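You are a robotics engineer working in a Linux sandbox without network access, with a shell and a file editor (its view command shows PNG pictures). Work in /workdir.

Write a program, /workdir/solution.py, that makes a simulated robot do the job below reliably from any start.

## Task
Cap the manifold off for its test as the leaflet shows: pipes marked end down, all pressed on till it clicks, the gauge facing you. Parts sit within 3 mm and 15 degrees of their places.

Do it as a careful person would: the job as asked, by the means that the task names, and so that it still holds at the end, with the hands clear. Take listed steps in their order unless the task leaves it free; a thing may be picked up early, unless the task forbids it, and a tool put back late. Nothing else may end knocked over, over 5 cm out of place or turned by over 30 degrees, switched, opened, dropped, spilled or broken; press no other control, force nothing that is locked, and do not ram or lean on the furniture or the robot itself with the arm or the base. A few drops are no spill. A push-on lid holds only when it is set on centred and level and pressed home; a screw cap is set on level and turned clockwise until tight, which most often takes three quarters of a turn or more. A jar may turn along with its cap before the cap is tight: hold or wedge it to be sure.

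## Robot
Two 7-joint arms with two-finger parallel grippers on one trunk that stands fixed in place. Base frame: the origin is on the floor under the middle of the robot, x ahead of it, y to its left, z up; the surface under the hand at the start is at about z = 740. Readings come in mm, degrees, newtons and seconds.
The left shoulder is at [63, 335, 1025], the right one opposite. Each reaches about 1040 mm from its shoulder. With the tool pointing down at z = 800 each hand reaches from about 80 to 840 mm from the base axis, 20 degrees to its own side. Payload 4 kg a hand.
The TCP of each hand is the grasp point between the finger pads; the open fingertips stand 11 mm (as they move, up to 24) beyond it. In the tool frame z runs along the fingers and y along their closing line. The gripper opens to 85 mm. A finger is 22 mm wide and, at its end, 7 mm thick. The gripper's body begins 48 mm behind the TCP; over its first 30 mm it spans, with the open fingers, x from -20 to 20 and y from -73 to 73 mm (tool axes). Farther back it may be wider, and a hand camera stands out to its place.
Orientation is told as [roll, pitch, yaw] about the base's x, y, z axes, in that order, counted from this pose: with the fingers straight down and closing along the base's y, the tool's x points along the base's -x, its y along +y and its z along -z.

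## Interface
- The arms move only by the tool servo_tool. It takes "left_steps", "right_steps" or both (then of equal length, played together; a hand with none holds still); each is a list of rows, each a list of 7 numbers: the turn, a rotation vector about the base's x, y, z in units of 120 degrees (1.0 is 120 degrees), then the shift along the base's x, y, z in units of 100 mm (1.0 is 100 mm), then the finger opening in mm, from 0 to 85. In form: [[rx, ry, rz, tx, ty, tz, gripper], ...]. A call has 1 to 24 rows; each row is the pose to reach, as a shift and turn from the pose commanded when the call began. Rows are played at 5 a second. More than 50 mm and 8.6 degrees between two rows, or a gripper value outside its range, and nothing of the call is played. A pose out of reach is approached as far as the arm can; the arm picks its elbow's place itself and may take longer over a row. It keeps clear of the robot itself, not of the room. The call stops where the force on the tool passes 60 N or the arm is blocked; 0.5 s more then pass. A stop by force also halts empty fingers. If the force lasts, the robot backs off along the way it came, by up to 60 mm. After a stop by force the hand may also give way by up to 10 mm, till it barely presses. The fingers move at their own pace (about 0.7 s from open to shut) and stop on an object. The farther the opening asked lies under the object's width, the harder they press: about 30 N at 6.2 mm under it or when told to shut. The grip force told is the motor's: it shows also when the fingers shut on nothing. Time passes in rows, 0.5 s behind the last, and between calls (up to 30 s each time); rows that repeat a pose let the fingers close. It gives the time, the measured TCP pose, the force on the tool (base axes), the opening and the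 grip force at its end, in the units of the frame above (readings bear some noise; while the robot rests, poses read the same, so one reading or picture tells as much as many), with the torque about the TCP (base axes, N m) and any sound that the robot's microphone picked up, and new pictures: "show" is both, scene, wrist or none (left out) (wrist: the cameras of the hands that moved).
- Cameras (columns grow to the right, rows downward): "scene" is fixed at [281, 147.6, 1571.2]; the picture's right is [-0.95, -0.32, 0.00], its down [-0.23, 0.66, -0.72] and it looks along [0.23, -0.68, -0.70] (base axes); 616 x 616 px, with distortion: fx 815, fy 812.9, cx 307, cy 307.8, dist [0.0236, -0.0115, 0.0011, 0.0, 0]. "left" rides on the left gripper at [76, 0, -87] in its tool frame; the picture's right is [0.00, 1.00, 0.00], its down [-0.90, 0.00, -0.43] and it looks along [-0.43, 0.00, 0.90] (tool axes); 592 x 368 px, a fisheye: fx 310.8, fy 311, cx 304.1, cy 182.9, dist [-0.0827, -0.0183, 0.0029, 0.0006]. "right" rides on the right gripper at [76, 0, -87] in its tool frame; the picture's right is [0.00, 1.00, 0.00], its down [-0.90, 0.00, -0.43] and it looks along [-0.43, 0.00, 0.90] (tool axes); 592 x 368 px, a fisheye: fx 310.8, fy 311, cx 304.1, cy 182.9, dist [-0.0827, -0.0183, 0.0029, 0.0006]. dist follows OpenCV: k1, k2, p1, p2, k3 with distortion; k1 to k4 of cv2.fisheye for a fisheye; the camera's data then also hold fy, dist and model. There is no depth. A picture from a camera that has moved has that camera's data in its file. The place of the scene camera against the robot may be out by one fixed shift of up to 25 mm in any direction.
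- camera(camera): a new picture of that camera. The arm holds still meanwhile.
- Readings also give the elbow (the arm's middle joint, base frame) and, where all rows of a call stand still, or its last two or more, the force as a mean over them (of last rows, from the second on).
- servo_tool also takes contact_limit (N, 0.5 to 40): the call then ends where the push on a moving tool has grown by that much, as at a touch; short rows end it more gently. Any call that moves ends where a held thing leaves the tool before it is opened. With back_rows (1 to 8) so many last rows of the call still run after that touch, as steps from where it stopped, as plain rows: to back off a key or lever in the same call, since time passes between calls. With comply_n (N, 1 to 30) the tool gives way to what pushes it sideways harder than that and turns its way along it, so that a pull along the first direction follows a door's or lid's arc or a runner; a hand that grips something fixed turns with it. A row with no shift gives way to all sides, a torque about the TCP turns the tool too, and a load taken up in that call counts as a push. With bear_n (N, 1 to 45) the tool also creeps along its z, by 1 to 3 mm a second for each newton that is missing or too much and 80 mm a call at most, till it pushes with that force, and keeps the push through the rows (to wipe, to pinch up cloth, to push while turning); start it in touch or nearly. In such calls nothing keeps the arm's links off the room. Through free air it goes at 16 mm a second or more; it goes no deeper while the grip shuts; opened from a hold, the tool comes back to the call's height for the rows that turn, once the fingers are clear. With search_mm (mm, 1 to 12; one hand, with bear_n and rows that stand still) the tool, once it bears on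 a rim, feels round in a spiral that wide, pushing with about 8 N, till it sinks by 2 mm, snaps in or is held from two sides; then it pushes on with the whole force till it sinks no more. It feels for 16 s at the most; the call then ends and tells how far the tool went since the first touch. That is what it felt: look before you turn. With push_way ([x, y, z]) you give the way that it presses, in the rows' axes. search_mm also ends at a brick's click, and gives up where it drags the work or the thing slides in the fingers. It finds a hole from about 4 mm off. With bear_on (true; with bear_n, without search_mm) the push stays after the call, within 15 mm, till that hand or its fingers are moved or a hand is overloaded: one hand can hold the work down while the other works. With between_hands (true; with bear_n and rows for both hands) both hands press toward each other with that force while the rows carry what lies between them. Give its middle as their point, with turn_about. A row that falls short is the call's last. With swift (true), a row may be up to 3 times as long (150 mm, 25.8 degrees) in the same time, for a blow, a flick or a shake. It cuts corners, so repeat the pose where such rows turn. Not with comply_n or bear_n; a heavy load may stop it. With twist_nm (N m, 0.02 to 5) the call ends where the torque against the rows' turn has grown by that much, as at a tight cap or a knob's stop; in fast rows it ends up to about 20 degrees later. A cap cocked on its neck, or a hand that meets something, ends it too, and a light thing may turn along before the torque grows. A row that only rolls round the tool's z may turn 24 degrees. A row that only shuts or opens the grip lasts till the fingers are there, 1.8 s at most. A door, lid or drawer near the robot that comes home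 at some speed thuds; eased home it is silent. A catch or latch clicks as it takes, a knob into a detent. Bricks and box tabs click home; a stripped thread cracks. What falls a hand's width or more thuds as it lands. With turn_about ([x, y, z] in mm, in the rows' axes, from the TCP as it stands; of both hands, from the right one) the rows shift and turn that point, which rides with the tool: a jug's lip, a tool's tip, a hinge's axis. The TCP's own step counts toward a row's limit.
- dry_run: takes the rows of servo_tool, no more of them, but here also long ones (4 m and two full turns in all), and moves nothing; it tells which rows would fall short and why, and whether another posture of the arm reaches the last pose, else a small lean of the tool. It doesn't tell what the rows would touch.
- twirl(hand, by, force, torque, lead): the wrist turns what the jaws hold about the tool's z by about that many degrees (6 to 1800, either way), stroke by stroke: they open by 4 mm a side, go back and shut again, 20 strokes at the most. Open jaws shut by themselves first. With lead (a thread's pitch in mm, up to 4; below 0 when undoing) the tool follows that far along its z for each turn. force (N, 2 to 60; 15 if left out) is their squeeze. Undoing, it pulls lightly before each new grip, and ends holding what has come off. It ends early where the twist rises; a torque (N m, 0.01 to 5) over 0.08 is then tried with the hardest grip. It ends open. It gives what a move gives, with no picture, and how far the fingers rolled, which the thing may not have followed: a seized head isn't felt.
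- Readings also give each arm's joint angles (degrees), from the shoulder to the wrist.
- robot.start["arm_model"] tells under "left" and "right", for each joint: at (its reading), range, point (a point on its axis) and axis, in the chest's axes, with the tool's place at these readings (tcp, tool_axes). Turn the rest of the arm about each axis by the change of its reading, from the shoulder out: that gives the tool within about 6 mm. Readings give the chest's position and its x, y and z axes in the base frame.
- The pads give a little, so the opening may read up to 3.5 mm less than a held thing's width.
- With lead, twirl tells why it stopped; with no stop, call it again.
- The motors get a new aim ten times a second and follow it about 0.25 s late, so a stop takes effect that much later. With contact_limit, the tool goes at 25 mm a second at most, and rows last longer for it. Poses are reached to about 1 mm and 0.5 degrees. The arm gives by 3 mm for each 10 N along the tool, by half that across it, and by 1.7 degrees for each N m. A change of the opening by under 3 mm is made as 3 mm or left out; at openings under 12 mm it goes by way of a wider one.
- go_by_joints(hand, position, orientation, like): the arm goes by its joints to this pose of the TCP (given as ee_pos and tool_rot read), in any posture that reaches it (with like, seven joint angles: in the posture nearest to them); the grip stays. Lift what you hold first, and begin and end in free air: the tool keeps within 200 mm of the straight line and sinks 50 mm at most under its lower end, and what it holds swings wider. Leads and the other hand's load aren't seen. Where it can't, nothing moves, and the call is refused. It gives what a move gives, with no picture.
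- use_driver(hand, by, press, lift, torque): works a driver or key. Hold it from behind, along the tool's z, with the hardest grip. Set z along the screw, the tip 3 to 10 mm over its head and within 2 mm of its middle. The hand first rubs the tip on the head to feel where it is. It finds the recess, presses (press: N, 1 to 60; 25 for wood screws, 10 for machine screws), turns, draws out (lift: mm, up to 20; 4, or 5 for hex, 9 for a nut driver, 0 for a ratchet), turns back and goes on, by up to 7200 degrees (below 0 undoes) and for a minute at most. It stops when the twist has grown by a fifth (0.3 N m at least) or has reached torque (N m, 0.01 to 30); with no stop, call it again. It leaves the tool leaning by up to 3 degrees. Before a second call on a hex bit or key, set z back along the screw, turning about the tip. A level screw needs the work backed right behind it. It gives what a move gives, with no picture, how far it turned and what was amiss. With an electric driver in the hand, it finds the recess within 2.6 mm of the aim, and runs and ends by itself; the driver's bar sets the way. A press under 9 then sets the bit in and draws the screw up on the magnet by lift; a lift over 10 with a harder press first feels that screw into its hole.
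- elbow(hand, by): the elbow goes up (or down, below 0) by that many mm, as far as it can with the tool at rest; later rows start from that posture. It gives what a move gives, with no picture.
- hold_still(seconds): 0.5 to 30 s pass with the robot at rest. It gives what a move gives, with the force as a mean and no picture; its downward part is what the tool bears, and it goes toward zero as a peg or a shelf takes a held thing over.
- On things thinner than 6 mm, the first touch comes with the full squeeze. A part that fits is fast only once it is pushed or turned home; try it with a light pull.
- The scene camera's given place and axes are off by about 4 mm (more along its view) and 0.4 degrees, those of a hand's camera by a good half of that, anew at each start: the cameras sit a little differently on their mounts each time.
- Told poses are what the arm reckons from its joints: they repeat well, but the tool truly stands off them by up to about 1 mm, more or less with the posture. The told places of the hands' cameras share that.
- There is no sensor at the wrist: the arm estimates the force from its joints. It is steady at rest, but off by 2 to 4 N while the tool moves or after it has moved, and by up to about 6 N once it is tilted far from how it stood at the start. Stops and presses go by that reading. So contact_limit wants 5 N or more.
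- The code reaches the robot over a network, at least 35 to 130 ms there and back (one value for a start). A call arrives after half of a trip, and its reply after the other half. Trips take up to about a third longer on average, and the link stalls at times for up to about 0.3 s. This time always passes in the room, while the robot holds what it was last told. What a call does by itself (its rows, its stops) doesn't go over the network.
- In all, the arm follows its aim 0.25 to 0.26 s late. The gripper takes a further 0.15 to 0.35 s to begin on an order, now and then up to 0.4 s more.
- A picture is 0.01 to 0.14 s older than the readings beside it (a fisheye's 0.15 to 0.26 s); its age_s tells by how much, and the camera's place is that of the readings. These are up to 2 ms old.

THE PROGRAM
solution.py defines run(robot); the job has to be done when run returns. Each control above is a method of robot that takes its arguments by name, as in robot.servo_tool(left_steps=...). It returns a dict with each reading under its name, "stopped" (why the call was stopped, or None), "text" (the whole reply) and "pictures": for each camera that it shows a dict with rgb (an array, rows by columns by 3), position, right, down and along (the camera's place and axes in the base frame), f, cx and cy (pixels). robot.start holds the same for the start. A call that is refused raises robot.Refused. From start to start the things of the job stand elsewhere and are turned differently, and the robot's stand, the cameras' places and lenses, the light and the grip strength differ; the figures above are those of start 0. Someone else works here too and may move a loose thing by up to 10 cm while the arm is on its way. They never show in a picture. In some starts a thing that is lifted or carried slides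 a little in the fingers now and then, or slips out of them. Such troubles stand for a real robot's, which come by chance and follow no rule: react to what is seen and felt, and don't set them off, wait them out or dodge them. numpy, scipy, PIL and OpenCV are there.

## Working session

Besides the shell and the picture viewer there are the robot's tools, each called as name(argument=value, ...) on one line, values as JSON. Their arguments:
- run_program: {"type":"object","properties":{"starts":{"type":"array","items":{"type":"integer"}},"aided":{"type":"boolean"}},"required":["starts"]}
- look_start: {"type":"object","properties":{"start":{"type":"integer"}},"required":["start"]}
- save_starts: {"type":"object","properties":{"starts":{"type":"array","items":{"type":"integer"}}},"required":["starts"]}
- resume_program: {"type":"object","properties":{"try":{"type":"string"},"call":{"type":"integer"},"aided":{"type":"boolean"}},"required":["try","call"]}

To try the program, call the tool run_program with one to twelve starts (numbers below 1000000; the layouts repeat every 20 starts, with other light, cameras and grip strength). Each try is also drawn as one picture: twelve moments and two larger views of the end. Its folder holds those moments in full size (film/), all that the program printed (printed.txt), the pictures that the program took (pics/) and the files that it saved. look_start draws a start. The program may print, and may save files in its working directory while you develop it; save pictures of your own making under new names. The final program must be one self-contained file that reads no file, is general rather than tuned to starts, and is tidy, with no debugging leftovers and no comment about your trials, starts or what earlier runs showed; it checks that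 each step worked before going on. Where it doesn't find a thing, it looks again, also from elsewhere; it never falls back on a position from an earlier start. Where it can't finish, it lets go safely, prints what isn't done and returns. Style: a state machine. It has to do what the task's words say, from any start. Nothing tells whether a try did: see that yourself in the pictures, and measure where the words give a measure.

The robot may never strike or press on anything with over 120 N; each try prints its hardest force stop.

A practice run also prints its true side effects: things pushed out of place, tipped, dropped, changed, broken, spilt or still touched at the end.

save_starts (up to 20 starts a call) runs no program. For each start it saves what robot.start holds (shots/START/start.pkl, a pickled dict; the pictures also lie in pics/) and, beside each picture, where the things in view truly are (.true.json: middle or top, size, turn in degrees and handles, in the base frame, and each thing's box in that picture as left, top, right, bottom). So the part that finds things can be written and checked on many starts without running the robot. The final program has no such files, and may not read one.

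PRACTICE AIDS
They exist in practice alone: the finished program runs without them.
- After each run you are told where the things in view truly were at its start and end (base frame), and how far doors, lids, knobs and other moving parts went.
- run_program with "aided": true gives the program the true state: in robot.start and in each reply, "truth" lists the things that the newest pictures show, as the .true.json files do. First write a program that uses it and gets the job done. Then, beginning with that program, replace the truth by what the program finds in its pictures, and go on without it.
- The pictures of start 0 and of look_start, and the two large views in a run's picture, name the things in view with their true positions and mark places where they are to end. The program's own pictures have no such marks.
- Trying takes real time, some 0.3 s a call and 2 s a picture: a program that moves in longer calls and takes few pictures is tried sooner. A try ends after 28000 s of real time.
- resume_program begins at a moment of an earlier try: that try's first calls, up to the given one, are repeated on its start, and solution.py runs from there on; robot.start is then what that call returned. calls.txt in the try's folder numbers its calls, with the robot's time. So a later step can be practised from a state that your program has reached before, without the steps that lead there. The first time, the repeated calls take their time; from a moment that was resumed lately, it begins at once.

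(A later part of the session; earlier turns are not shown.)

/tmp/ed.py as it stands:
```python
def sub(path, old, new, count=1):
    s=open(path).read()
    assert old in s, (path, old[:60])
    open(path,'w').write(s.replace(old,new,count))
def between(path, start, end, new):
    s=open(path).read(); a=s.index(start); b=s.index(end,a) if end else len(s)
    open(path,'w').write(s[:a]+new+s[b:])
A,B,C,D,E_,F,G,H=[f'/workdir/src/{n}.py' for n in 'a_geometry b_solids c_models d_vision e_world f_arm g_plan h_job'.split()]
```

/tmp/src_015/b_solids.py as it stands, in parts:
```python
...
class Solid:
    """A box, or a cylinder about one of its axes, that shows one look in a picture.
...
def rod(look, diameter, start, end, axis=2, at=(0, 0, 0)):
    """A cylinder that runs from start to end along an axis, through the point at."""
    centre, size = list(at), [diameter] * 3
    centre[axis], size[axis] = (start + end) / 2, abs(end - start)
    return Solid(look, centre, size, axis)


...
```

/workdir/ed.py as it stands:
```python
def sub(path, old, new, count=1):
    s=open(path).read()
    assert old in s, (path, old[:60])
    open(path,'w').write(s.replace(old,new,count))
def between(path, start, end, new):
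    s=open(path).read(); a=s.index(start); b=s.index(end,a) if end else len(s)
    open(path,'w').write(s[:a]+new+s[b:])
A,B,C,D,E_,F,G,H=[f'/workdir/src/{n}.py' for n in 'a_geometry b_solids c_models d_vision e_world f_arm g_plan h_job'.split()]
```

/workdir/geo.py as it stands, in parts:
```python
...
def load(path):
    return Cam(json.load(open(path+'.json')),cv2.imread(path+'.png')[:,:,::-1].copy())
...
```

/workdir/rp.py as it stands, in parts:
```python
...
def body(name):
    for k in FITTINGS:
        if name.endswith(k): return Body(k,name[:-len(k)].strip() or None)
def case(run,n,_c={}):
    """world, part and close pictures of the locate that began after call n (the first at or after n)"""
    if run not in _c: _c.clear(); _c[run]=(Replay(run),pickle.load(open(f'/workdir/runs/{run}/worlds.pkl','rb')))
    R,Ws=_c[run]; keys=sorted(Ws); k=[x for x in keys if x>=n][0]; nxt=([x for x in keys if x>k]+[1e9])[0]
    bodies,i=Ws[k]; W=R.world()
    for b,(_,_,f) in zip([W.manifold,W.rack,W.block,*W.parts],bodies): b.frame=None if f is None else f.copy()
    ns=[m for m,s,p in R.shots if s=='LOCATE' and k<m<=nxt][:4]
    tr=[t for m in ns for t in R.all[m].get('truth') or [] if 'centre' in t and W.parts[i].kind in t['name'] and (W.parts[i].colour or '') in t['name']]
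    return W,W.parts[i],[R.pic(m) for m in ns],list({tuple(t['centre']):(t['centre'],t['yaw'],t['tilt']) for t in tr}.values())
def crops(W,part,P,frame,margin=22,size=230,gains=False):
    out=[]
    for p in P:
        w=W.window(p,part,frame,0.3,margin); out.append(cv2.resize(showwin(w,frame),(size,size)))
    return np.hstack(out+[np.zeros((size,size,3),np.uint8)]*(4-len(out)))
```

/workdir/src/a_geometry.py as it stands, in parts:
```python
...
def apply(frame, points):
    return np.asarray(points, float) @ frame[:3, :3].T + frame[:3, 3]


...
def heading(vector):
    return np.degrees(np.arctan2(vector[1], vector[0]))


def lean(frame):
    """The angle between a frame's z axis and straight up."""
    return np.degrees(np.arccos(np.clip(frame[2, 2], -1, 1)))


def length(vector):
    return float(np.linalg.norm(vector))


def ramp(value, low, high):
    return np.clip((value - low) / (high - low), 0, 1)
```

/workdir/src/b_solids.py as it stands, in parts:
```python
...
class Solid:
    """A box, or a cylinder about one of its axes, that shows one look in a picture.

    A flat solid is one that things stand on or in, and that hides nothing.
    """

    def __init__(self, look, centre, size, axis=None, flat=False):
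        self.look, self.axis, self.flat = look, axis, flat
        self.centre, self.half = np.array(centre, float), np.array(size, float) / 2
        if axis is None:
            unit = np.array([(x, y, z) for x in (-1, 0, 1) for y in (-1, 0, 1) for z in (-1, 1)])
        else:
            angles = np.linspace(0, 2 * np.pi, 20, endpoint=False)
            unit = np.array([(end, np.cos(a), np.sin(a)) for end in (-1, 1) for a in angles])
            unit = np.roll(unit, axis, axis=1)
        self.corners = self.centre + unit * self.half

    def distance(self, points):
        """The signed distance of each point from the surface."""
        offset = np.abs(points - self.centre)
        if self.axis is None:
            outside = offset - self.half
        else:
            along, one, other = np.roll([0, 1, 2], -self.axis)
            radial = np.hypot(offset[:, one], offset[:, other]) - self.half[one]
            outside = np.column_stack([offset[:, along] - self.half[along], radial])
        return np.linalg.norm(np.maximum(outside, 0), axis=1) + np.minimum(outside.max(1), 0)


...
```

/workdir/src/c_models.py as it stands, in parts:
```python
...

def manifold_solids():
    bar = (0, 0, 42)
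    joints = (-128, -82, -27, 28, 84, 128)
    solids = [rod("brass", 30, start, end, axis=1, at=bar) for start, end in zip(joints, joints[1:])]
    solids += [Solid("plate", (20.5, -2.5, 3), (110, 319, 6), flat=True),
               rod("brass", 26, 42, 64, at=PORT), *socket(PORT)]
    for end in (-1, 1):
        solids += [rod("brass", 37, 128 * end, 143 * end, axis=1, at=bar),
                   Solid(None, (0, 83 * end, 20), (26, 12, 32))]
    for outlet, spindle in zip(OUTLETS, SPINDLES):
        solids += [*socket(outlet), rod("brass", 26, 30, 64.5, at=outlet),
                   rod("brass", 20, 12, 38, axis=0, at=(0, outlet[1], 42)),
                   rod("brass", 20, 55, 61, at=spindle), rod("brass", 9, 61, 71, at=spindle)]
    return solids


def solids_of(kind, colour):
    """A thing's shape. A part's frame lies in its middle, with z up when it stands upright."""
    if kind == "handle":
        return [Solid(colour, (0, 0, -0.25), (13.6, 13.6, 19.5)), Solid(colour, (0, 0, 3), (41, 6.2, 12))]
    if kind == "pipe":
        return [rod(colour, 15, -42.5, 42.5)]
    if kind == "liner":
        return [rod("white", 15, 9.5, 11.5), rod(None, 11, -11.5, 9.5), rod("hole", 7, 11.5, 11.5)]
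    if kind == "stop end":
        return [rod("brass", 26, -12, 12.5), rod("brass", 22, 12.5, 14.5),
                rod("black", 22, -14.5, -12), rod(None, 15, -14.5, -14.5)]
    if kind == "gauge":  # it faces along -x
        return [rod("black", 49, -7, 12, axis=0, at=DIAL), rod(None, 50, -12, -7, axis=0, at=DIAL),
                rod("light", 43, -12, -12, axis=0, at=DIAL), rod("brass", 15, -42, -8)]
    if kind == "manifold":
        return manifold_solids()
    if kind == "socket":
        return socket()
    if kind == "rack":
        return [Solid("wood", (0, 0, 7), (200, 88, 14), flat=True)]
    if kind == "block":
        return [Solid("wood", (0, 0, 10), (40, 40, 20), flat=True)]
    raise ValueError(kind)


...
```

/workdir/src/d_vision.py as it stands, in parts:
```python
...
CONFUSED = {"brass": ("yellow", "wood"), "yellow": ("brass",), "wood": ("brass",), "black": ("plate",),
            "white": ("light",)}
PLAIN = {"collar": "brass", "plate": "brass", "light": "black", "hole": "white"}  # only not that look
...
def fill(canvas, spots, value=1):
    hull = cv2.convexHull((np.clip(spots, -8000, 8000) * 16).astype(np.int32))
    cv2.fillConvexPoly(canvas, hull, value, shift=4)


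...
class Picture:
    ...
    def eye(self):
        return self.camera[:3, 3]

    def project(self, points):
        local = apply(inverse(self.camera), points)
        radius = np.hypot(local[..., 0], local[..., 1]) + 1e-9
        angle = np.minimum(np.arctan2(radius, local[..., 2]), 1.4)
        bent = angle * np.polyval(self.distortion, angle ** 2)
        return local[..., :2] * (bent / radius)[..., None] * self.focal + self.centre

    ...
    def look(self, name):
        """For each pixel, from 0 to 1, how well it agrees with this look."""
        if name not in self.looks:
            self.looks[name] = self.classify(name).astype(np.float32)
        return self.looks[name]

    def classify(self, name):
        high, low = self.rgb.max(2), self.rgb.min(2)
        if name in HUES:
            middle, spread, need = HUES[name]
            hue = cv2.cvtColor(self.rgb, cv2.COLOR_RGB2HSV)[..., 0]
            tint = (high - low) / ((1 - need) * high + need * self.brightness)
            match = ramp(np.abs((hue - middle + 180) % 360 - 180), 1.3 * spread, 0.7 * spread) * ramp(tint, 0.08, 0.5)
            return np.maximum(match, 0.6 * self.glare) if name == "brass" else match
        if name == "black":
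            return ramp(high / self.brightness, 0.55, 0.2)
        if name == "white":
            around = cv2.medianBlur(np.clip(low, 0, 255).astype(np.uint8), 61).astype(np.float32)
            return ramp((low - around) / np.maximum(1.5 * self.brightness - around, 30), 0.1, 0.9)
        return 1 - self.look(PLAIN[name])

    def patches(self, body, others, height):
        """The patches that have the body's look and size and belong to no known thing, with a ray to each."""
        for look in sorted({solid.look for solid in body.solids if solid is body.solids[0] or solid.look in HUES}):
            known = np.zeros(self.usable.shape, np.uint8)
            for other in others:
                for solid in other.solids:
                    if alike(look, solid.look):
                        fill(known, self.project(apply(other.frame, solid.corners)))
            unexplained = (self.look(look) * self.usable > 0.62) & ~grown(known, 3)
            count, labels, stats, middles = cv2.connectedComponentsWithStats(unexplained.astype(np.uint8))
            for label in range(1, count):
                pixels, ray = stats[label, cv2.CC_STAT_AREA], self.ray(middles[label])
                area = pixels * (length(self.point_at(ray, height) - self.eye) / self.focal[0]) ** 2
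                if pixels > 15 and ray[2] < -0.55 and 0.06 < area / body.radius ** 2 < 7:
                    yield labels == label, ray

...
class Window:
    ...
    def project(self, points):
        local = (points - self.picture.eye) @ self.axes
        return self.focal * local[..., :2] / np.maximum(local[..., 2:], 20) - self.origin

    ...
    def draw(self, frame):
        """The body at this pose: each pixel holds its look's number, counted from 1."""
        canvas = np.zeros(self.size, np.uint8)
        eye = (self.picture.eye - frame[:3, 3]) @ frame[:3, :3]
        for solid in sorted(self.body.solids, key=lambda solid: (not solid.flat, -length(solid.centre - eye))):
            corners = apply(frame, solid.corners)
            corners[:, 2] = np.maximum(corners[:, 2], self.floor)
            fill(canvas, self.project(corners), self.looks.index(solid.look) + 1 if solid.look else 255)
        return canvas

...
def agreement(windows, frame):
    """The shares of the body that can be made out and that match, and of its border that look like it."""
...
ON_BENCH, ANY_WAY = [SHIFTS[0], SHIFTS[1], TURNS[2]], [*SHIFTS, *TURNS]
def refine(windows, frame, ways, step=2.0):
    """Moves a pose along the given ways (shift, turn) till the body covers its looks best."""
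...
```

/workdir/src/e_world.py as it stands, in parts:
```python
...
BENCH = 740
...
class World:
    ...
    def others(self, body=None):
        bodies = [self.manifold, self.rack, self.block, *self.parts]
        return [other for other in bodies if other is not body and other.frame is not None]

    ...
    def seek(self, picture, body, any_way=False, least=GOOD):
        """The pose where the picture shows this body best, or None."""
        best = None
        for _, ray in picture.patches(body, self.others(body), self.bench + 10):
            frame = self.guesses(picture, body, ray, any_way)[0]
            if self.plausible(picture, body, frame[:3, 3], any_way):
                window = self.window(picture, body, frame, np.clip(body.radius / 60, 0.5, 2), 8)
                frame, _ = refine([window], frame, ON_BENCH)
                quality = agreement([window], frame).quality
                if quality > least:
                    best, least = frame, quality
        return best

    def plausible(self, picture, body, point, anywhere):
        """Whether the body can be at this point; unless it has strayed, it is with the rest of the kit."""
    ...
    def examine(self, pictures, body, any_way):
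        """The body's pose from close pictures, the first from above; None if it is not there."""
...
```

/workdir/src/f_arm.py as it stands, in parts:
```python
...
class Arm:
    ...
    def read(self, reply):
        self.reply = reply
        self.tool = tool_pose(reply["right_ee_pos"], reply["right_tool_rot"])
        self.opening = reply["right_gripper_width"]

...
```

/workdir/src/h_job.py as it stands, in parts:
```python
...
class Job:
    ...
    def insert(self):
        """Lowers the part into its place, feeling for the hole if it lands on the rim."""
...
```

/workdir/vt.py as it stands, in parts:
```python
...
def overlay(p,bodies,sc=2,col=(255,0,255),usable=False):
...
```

View /workdir/v/l1.png

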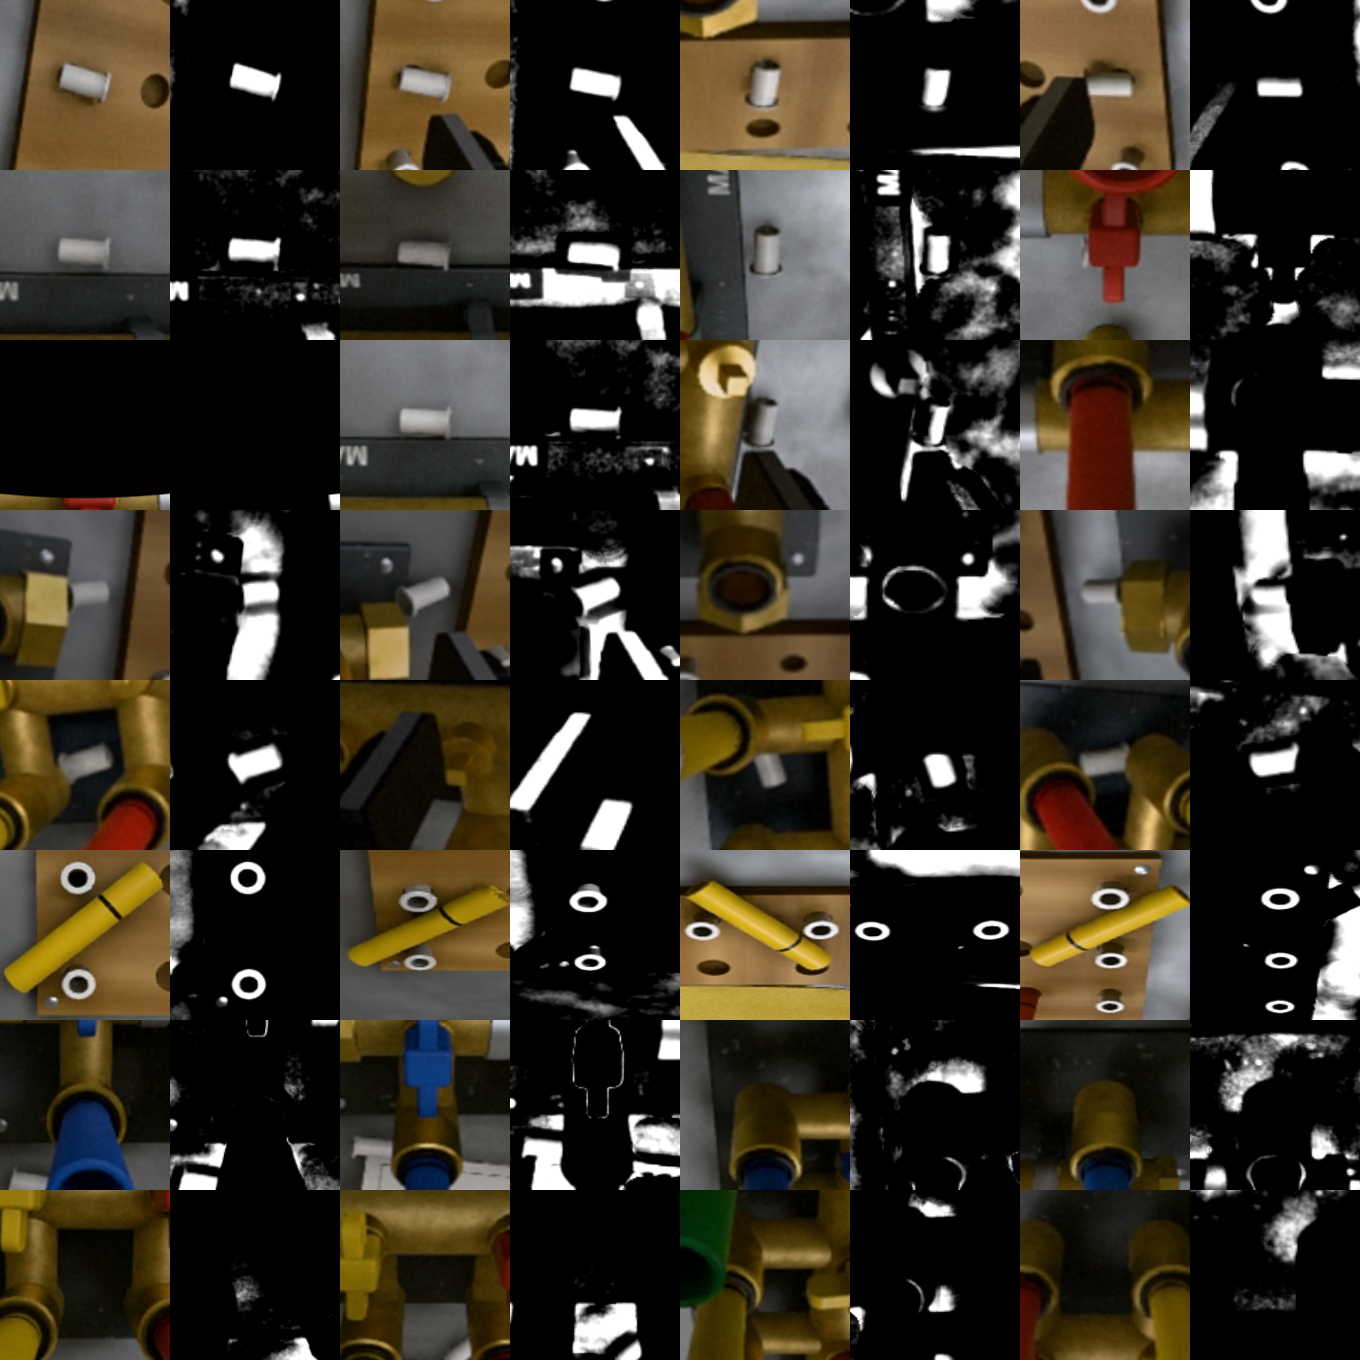

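```bash
cd /workdir; cp -r src /tmp/src_0430; cat > /tmp/e3.py <<'EOF'
from ed import *
sub(B,'''    A flat solid is one that things stand on or in, and that hides nothing.
    """

    def __init__(self, look, centre, size, axis=None, flat=False):
        self.look, self.axis, self.flat = look, axis, flat
''','''    A flat solid is one that things stand on or in, and that hides nothing.
    A shaded one shows its look only while its part lies on its side.
    """

    def __init__(self, look, centre, size, axis=None, flat=False, shaded=False):
        self.look, self.axis, self.flat, self.shaded = look, axis, flat, shaded
''')
sub(C if 'def solids_of' in open(C).read() else B,'''        return [rod("white", 15, 9.5, 11.5), rod(None, 11, -11.5, 9.5), rod("hole", 7, 11.5, 11.5)]
''','''        return [rod("white", 15, 10, 11.5), Solid("white", (0, 0, -0.75), (11, 11, 21.5), axis=2, shaded=True),
                rod("white", 11, -11.4, -11.4), rod("hole", 7, 11.5, 11.5), rod("hole", 7, -11.5, -11.5)]
''')
sub(D,'''            fill(canvas, self.project(corners), self.looks.index(solid.look) + 1 if solid.look else 255)
''','''            shows = solid.look and not (solid.shaded and abs(frame[2, 2]) > 0.8)
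            fill(canvas, self.project(corners), self.looks.index(solid.look) + 1 if shows else 255)
''')
sub(D,'''            return ramp((low - around) / np.maximum(1.5 * self.brightness - around, 30), 0.1, 0.9)
''','''            bright = ramp((low - around) / np.maximum(1.5 * self.brightness - around, 30), 0.1, 0.9)
            return bright * ramp(low / (high + 1), 0.55, 0.75)
''')
sub(E_,'''            if self.plausible(picture, body, frame[:3, 3], any_way):
                window = self.window(picture, body, frame, np.clip(body.radius / 60, 0.5, 2), 8)
                frame, _ = refine([window], frame, ON_BENCH)
                quality = agreement([window], frame).quality
                if quality > least:
                    best, least = frame, quality
''','''            window = self.window(picture, body, frame, np.clip(body.radius / 60, 0.5, 2), 8)
            frame, _ = refine([window], frame, ON_BENCH)
            quality = agreement([window], frame).quality
            if quality > least and self.plausible(picture, body, frame[:3, 3], any_way):
                best, least = frame, quality
''')
EOF
python3 /tmp/e3.py
cat > ev.py <<'EOF'
# examine on recorded any-way locates: python3 ev.py kind run...
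from rp import *
kind=sys.argv[1]; tiles=[]
for run in sys.argv[2:]:
    Ws=pickle.load(open(f'runs/{run}/worlds.pkl','rb')); seen=[]
    for k in sorted(Ws):
        b,i=Ws[k]
        if b[3+i][0]!=kind or b[3+i][2] is None: continue
        p0=b[3+i][2][:3,3]
        if any(length(p0-s)<10 for s in seen): continue
        seen.append(p0)
        W,part,P,tr=case(run,k)
        if len(P)<2: continue
        kn=[o.position for o in W.others(part) if o.kind==part.kind]
        tr=[t for t in tr if not any(length(t[0]-q)<6 for q in kn)]
        t0=time.time(); f=W.examine(P,part,True); dt=time.time()-t0
        near=min(tr,key=lambda t:length((t[0]-(p0 if f is None else f[:3,3]))[:2])) if tr else None
        a=None if f is None else W.agreement(P,part,f)
        print(run[4:],k,p0.round(),'->',None if f is None else (f[:3,3].round(1),round(lean(f)),round(heading(f[:3,2])),np.round([a.seen,a.match,a.spill],2)),'truth',near and (near,round(length(near[0]-(p0 if f is None else f[:3,3])),1)),round(dt),flush=True)
        if f is not None:
            c=crops(W,part,P,f,size=120); cv2.putText(c,f'{run[9:]} {k}',(2,12),0,.45,(0,255,0)); tiles.append(c)
tiles+=[0*tiles[0]]*(-len(tiles)%3)
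cv2.imwrite(f'v/ev_{sys.argv[2]}.png',np.vstack([np.hstack(tiles[i:i+3]) for i in range(0,len(tiles),3)]))
EOF
(timeout 560 python3 ev.py liner 016_start1 016_start5 > /tmp/s1.txt 2>&1 &) ; timeout 560 python3 ev.py liner 016_start3 016_start8 016_start14 > /tmp/s2.txt 2>&1; sleep 10; cat /tmp/s1.txt /tmp/s2.txt | sed 's/array//g; s/  */ /g'
```

```text
start1 502 [ 575. -401. 770.] -> (([ 559.1, -328.4, 760.6]), 67, 84, ([0.89, 0.67, 0. ])) truth (([560.0, -329.0, 759.0], 160.0, 76), 2.0) 5
start1 510 [ 548. -332. 767.] -> (([ 559. , -329.7, 760.8]), 85, 86, ([1. , 0.62, 0. ])) truth (([560.0, -329.0, 759.0], 160.0, 76), 2.1) 4
start1 623 [ 611. -334. 758.] -> (([ 611.2, -334.4, 757.6]), 0, 0, ([1. , 0.76, 0. ])) truth (([611.0, -334.0, 757.0], 90.0, 0), 0.8) 2
start1 639 [ 617. -413. 770.] -> (([ 595.3, -368.6, 751.5]), 7, 55, ([0.94, 0.75, 0.12])) truth (([596.0, -367.0, 751.0], 90.0, 0), 1.8) 4
start1 647 [ 595. -369. 751.] -> (([ 596.2, -367.5, 751.6]), 0, 0, ([0.98, 0.69, 0.05])) truth (([596.0, -367.0, 751.0], 90.0, 0), 0.8) 4
start1 679 [ 581. -457. 770.] -> None truth (([539.0, -486.0, 747.0], 134.0, 85), 56.3) 5
start1 687 [ 526. -488. 753.] -> (([ 585. , -450.3, 799.5]), 143, -101, ([0.38, 0.53, 0.17])) truth (([539.0, -486.0, 747.0], 134.0, 85), 78.4) 4
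start1 823 [ 569. -453. 793.] -> None truth (([542.0, -490.0, 747.0], 75.0, 85), 65.0) 4
start1 844 [ 633. -488. 770.] -> None truth (([634.0, -488.0, 871.0], 92.0, 0), 100.9) 4
start1 859 [ 628. -502. 854.] -> (([ 579.6, -464.7, 795.8]), 143, 88, ([0.58, 0.54, 0.07])) truth (([542.0, -490.0, 747.0], 75.0, 85), 66.6) 4
start1 886 [ 459. -665. 748.] -> None truth (([477.0, -651.0, 747.0], 122.0, 89), 22.9) 4
start1 906 [ 322. -552. 748.] -> None truth (([477.0, -651.0, 747.0], 122.0, 89), 183.7) 4
start1 914 [ 382. -568. 748.] -> None truth (([477.0, -651.0, 747.0], 122.0, 89), 126.5) 4
start1 923 [ 316. -513. 748.] -> None truth (([477.0, -651.0, 747.0], 122.0, 89), 211.7) 4
start1 935 [ 358. -401. 748.] -> None truth (([542.0, -490.0, 747.0], 75.0, 85), 204.4) 4
start1 943 [ 365. -358. 748.] -> None truth (([559.0, -329.0, 759.0], 171.0, 73), 196.7) 4
start1 952 [ 325. -386. 748.] -> None truth (([559.0, -329.0, 759.0], 171.0, 73), 241.0) 3
start1 959 [ 237. -468. 748.] -> (([ 220.1, -401.3, 751.7]), 107, -152, ([0.69, 0.54, 0.16])) truth (([542.0, -490.0, 747.0], 75.0, 85), 334.0) 2
start1 979 [ 216. -101. 748.] -> None truth (([559.0, -329.0, 759.0], 171.0, 73), 411.6) 2
start5 586 [ 632. -654. 770.] -> (([ 574.5, -630.8, 795.5]), 133, 55, ([0.48, 0.69, 0.18])) truth (([633.0, -652.0, 871.0], 96.0, 0), 97.8) 4
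start5 594 [ 580. -619. 803.] -> None truth (([633.0, -652.0, 871.0], 96.0, 0), 92.2) 5
start5 619 [ 574. -632. 798.] -> None truth (([633.0, -652.0, 871.0], 96.0, 0), 96.1) 2
start5 719 [ 457. -633. 752.] -> (([ 457.1, -633.4, 751.5]), 0, 0, ([1. , 0.75, 0.04])) truth (([458.0, -633.0, 751.0], 45.0, 0), 1.2) 4
start5 737 [ 542. -616. 770.] -> None truth (([633.0, -652.0, 871.0], 96.0, 0), 140.6) 4
start5 745 [ 621. -668. 860.] -> (([ 638.1, -653.2, 889.8]), 144, 170, ([0.87, 0.59, 0.07])) truth (([633.0, -652.0, 871.0], 96.0, 0), 19.5) 4
start5 766 [ 633. -653. 917.] -> (([ 565.2, -575.2, 754. ]), 143, 176, ([0.39, 0.54, 0.1 ])) truth (([480.0, -596.0, 751.0], 9.0, 0), 87.8) 3
start5 779 [ 548. -561. 750.] -> (([ 567.1, -526.2, 752.8]), 143, 172, ([0.36, 0.65, 0.08])) truth (([480.0, -596.0, 751.0], 9.0, 0), 111.6) 4
start5 796 [ 546. -528. 745.] -> None truth (([480.0, -596.0, 751.0], 9.0, 0), 94.5) 4
start5 804 [ 580. -454. 801.] -> None truth (([480.0, -596.0, 751.0], 9.0, 0), 180.4) 4
start5 825 [ 479. -596. 752.] -> (([ 434.8, -618.1, 747.8]), 111, 177, ([0.91, 0.66, 0.02])) truth (([434.0, -618.0, 747.0], 80.0, 85), 1.2) 4
start5 868 [ 505. -334. 770.] -> (([ 506.8, -333.9, 757.5]), 0, 0, ([1. , 0.79, 0. ])) truth (([507.0, -334.0, 757.0], 90.0, 0), 0.6) 4
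start3 550 [ 584. -448. 770.] -> (([ 565.4, -376.5, 754.4]), 122, 14, ([0.81, 0.71, 0.24])) truth (([574.0, -378.0, 749.0], 54.0, 67), 10.2) 4
start3 565 [ 582. -468. 799.] -> (([ 571.6, -379.9, 756.6]), 130, 98, ([0.89, 0.74, 0.18])) truth (([574.0, -378.0, 749.0], 54.0, 67), 8.2) 2
start3 573 [ 581. -376. 756.] -> (([ 572.2, -375.9, 752.4]), 83, -74, ([0.76, 0.66, 0.06])) truth (([574.0, -378.0, 749.0], 54.0, 67), 4.4) 4
start3 589 [ 561. -377. 754.] -> (([ 573.2, -376.4, 750.9]), 80, -72, ([0.78, 0.68, 0.08])) truth (([574.0, -378.0, 749.0], 54.0, 68), 2.6) 4
start3 663 [ 626. -521. 770.] -> None truth (([673.0, -609.0, 747.0], -101.0, 85), 102.5) 4
start3 674 [ 490. -241. 752.] -> None truth (([579.0, -377.0, 749.0], 94.0, 68), 162.6) 5
start3 682 [ 548. -529. 748.] -> None truth (([673.0, -609.0, 747.0], -101.0, 85), 148.0) 4
start3 691 [ 573. -465. 792.] -> None truth (([579.0, -377.0, 749.0], 94.0, 68), 98.3) 4
start3 707 [ 572. -456. 799.] -> None truth (([579.0, -377.0, 749.0], 94.0, 68), 93.9) 4
start3 878 [ 531. -375. 770.] -> (([ 507.4, -332.9, 756.7]), 3, -29, ([1. , 0.83, 0.01])) truth (([508.0, -333.0, 757.0], 90.0, 0), 0.7) 4
start3 886 [ 507. -333. 757.] -> (([ 507.7, -333.5, 756.5]), 0, 0, ([1. , 0.8, 0. ])) truth (([508.0, -333.0, 757.0], 90.0, 0), 0.7) 4
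start3 923 [ 653. -389. 770.] -> (([ 664.8, -329. , 759.7]), 70, 69, ([0.95, 0.7 , 0. ])) truth (([665.0, -330.0, 759.0], 134.0, 73), 1.3) 5
start3 931 [ 653. -329. 766.] -> (([ 664.1, -330.1, 760.7]), 85, 67, ([1. , 0.68, 0. ])) truth (([665.0, -330.0, 759.0], 134.0, 73), 1.9) 4
start3 1000 [ 600. -250. 756.] -> None truth (([579.0, -377.0, 749.0], 94.0, 68), 128.5) 4
start3 1009 [ 556. -264. 750.] -> (([ 580.1, -255.1, 746.7]), 85, -10, ([1. , 0.47, 0.16])) truth (([579.0, -377.0, 749.0], 94.0, 68), 121.9) 4
start8 772 [ 632. -599. 770.] -> None truth (([627.0, -526.0, 753.0], 31.0, 85), 74.7) 4
start8 780 [ 705. -620. 750.] -> None truth (([627.0, -526.0, 753.0], 31.0, 85), 122.0) 3
start8 787 [ 637. -532. 872.] -> (([ 626.8, -528.5, 755.4]), 75, -79, ([0.37, 0.75, 0. ])) truth (([627.0, -526.0, 753.0], 31.0, 85), 3.4) 4
start8 795 [ 585. -454. 803.] -> (([ 541.7, -460.6, 746.6]), 90, 93, ([0.84, 0.75, 0.37])) truth (([627.0, -526.0, 753.0], 31.0, 85), 107.7) 4
start8 813 [ 551. -458. 757.] -> None truth (([627.0, -526.0, 753.0], 31.0, 85), 101.5) 5
start8 831 [ 571. -467. 794.] -> (([ 540.2, -453.8, 746.8]), 79, 78, ([0.81, 0.78, 0.39])) truth (([627.0, -526.0, 753.0], 31.0, 85), 113.0) 4
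start8 882 [ 616. -391. 770.] -> None truth (([611.0, -333.0, 757.0], 90.0, 0), 59.9) 4
start8 897 [ 610. -385. 750.] -> (([ 610.5, -333. , 756.7]), 3, -50, ([1. , 0.84, 0. ])) truth (([611.0, -333.0, 757.0], 90.0, 0), 0.6) 4
start8 905 [ 610. -333. 757.] -> (([ 547.8, -255.2, 747.8]), 77, -174, ([0.84, 0.86, 0.37])) truth (([611.0, -333.0, 757.0], 90.0, 0), 100.6) 4
start8 943 [ 589. -435. 770.] -> (([ 541.9, -460. , 744.4]), 82, 89, ([0.78, 0.72, 0.33])) truth (([488.0, -384.0, 747.0], -91.0, 85), 93.2) 4
start8 951 [ 637. -520. 760.] -> (([ 572.9, -460.1, 796.1]), 124, 6, ([0.51, 0.75, 0.22])) truth (([627.0, -526.0, 753.0], 31.0, 85), 95.6) 4
start8 989 [ 622. -388. 748.] -> (([ 607.6, -375.4, 746.7]), 85, -10, ([0.97, 0.63, 0.29])) truth (([488.0, -384.0, 747.0], -91.0, 85), 119.9) 4
start14 636 [ 633. -652. 770.] -> (([ 691.3, -678.8, 754.4]), 125, -178, ([1. , 0.66, 0.32])) truth None 4
start14 644 [ 671. -678. 749.] -> (([ 746.3, -608.4, 747.1]), 86, 89, ([0.85, 0.73, 0.35])) truth None 3
start14 669 [ 622. -468. 770.] -> (([ 613. , -376. , 744.1]), 90, 3, ([0.7 , 0.81, 0.37])) truth None 4
start14 677 [ 611. -378. 756.] -> (([ 619.3, -413.8, 753.1]), 114, 60, ([0.74, 0.67, 0. ])) truth None 4
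start14 693 [ 630. -416. 754.] -> (([ 587.4, -360.4, 746.3]), 99, 2, ([0.82, 0.53, 0.12])) truth None 4
start14 702 [ 590. -351. 756.] -> (([ 531.4, -254.4, 749.6]), 96, 8, ([0.74, 0.71, 0.24])) truth None 4
start14 770 [ 618. -518. 770.] -> (([ 698.2, -494.3, 747.9]), 104, 138, ([0.65, 0.63, 0.06])) truth None 4
start14 778 [ 691. -506. 751.] -> (([ 696.5, -494.2, 746.7]), 85, -41, ([0.98, 0.63, 0.01])) truth None 4
start14 808 [ 632. -486. 770.] -> (([ 575.1, -462.8, 795.6]), 142, 59, ([0.57, 0.68, 0.17])) truth None 4
start14 816 [ 579. -466. 799.] -> (([ 615.1, -377.5, 747.6]), 108, 14, ([0.68, 0.67, 0.29])) truth None 4
```

```bash
cd /workdir; cat > /tmp/e4.py <<'EOF'
from ed import *
between(D,'''            around = cv2.medianBlur''','''        return 1 - self.look(PLAIN''','''            return self.bright_specks(low) * ramp(low / (high + 1), 0.55, 0.75)
''')
sub(D,'''    def patches(self''','''    def bright_specks(self, grey):
        """How much each pixel belongs to something bright that is nowhere longer than a liner."""
        grey = np.clip(cv2.GaussianBlur(grey, (0, 0), 0.7), 0, 255).astype(np.uint8)
        half = int(17 * self.focal[0] / (self.eye[2] - BENCH))
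        around = np.zeros(grey.shape, np.float32)
        for angle in np.radians(np.arange(0, 180, 15)):
            end = np.round(half * np.array([np.cos(angle), np.sin(angle)])).astype(int)
            line = cv2.line(np.zeros((2 * half + 1,) * 2, np.uint8), (half - end).tolist(), (half + end).tolist(), 1)
            around = np.maximum(around, cv2.morphologyEx(grey, cv2.MORPH_OPEN, line))
        peak = np.maximum(cv2.dilate(grey, np.ones((half // 2 | 1,) * 2, np.uint8)), self.brightness)
        return ramp((grey - around) / np.maximum(peak - around, 0.25 * around), 0.1, 0.7)

    def patches(self''')
P=C if 'def manifold_solids' in open(C).read() else B
sub(P,'''                   Solid(None, (0, 83 * end, 20), (26, 12, 32))]''','''                   Solid("steel", (0, 83 * end, 20), (26, 12, 32)), rod("steel", 35, 76 * end, 90 * end, axis=1, at=bar)]''')
sub(D,'''"white": ("light",)}''','''"white": ("light", "steel")}''')
EOF
python3 /tmp/e4.py
cat > /tmp/l3.py <<'EOF'
import sys; sys.path.insert(0,'/workdir')
from rp import *
out=[]
for run,n in [('016_start1',687),('016_start1',886),('016_start3',550),('016_start8',795),('016_start8',905),('016_start14',778)]:
    W,part,P,tr=case(run,n); row=[]
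    for p in P[:2]:
        t=time.time(); m=(p.look('white')*p.usable*255).astype(np.uint8); dt=time.time()-t
        a=overlay(p,[W.manifold] if n==795 else [],1)
        row+=[cv2.resize(a[:,40:-40],(400,270)),cv2.resize(np.dstack([m]*3)[:,40:-40],(400,270))]
    out.append(np.hstack(row))
print(dt)
cv2.imwrite('/workdir/v/l1.png',np.vstack(out))
EOF
python3 /tmp/l3.py
```

```text
0.02144002914428711
```

View /workdir/v/l1.png

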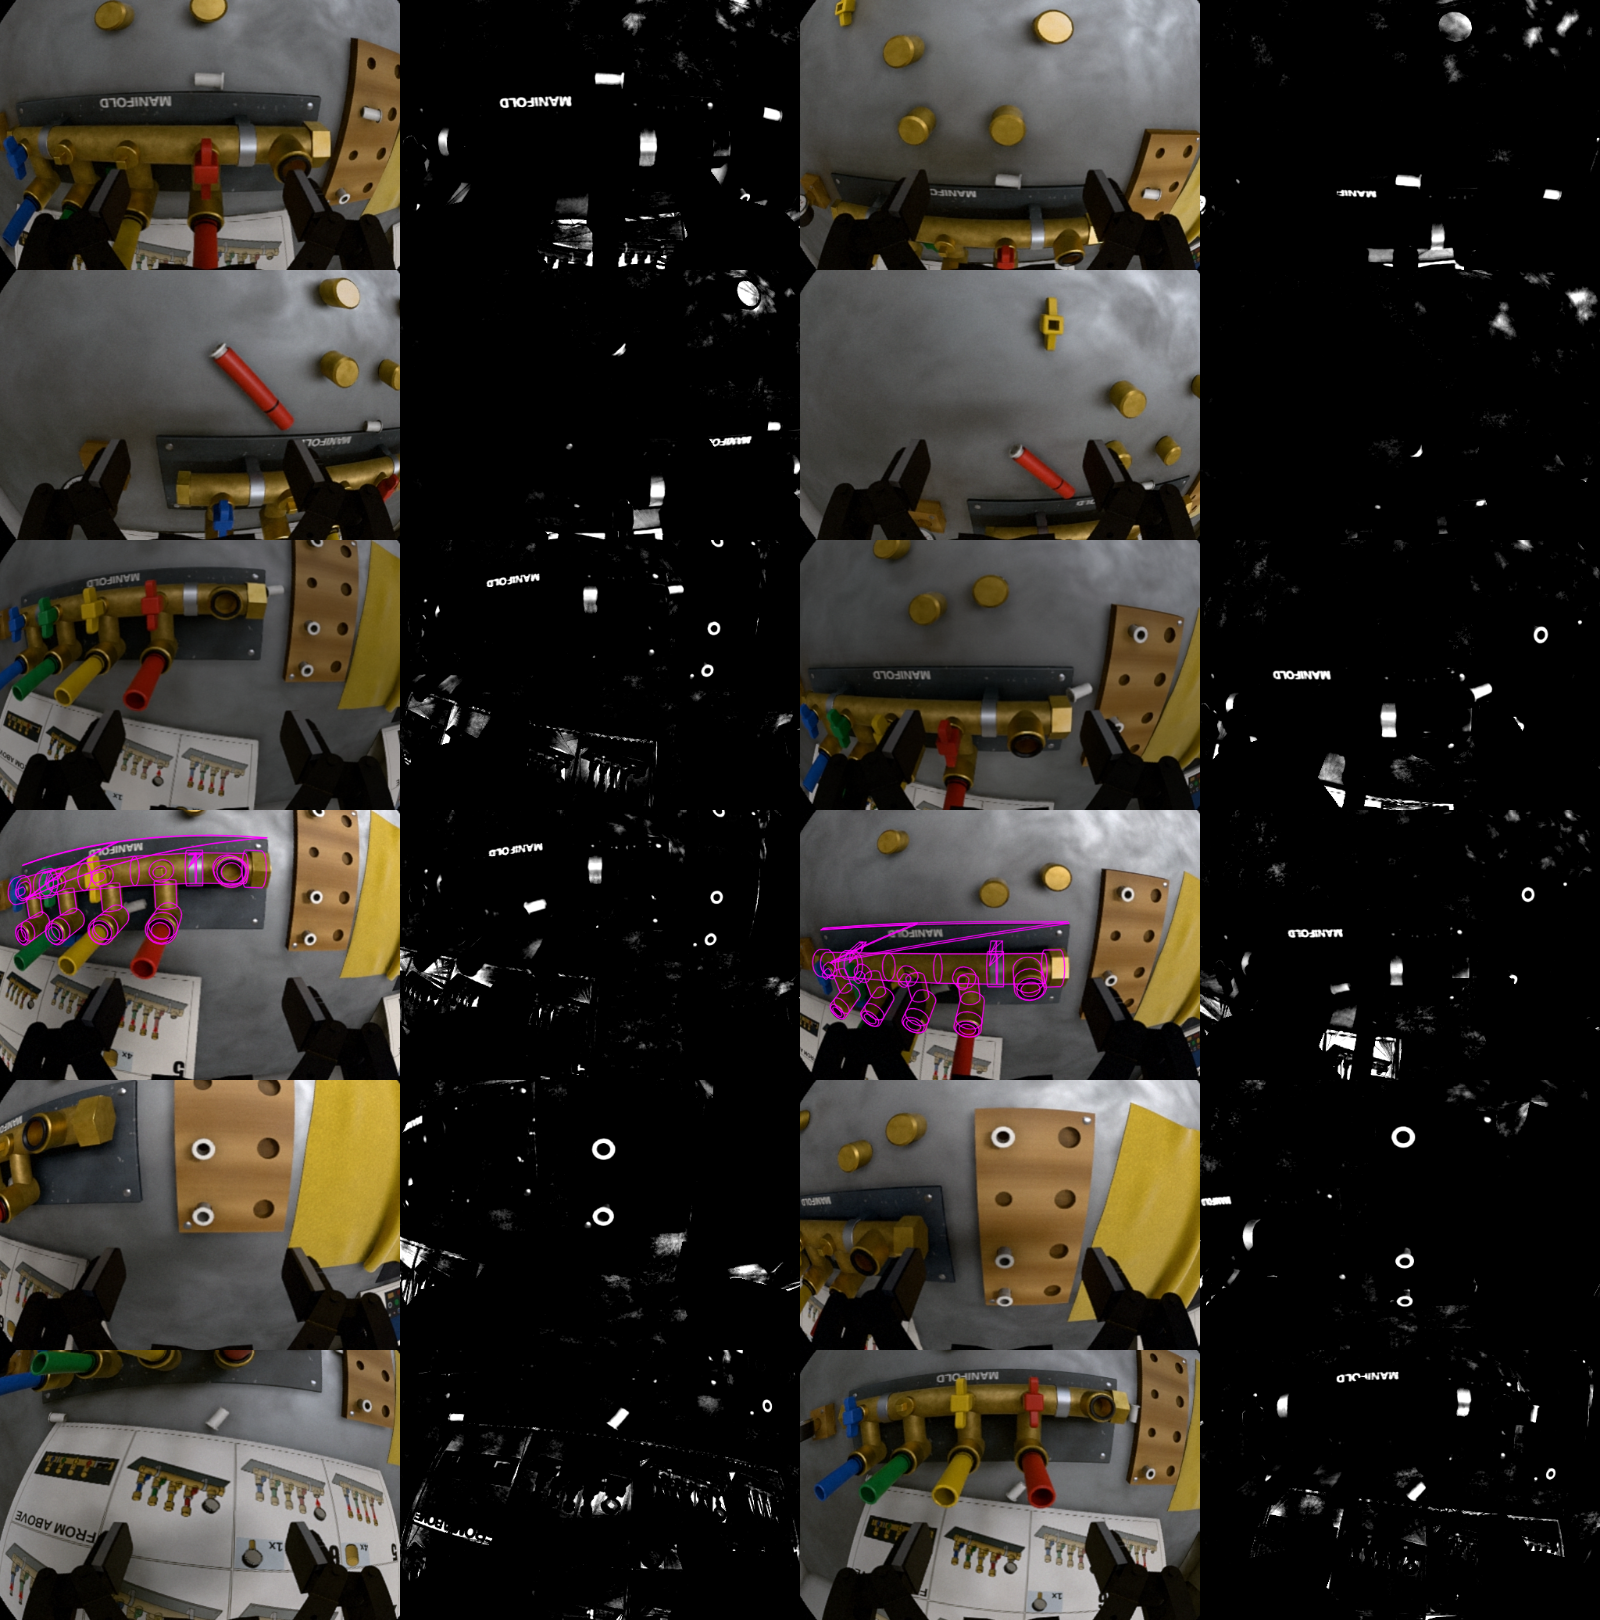

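```bash
cd /workdir; cat > /tmp/l4.py <<'EOF'
import sys; sys.path.insert(0,'/workdir')
from rp import *
for run,n in [('016_start1',687),('016_start3',550),('016_start8',795)]:
    W,part,P,tr=case(run,n)
    p=P[0] if n==687 else P[1]
    g=np.array(list(product(np.arange(-40,-10,.5),np.arange(-80,80,.5),[6]))); uv=p.project(apply(W.manifold.frame,g))
    m=map_coordinates(p.look('white'),uv.T[::-1],order=1)>.6
    m&=(g[:,0]>-35)&(g[:,0]<-15)
    print(np.percentile(g[m],[1,5,95,99],axis=0)[:,:2].T)
EOF
python3 /tmp/l4.py; grep -n "plate" src/*.py | head; cat t15.py | head -40
```

```text
[[-29.5 -29.5 -21.5 -21. ]
 [-38.  -36.   24.5  26.5]]
[[-30.  -29.5 -21.5 -21. ]
 [-38.  -35.5  24.5  26. ]]
[[-29.    -28.    -20.5   -20.   ]
 [-38.5   -36.375  24.     26.   ]]
src/c_models.py:13:    solids += [Solid("plate", (20.5, -2.5, 3), (110, 319, 6), flat=True),
src/d_vision.py:6:CONFUSED = {"brass": ("yellow", "wood"), "yellow": ("brass",), "wood": ("brass",), "black": ("plate",),
src/d_vision.py:8:PLAIN = {"collar": "brass", "plate": "brass", "light": "black", "hole": "white"}  # only not that look
src/d_vision.py:223:        scores = sum(cv2.matchTemplate(gain, stencil[top:top + height, left:left + width], cv2.TM_CCORR)
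from rp import *
R=Replay('015_start2'); ims=[]
for n in (107,108,109,110):
    p=R.pic(n); b=Body('pipe','blue',shift(617,-571,779)); w=Window(p,b,b.frame,[],0.4,margin=45)
    ims.append(np.clip(w.sample(p.rgb)*1.4,0,255).astype(np.uint8)[:,:,::-1])
mont(ims,'v/a.png',4,label=False)
```

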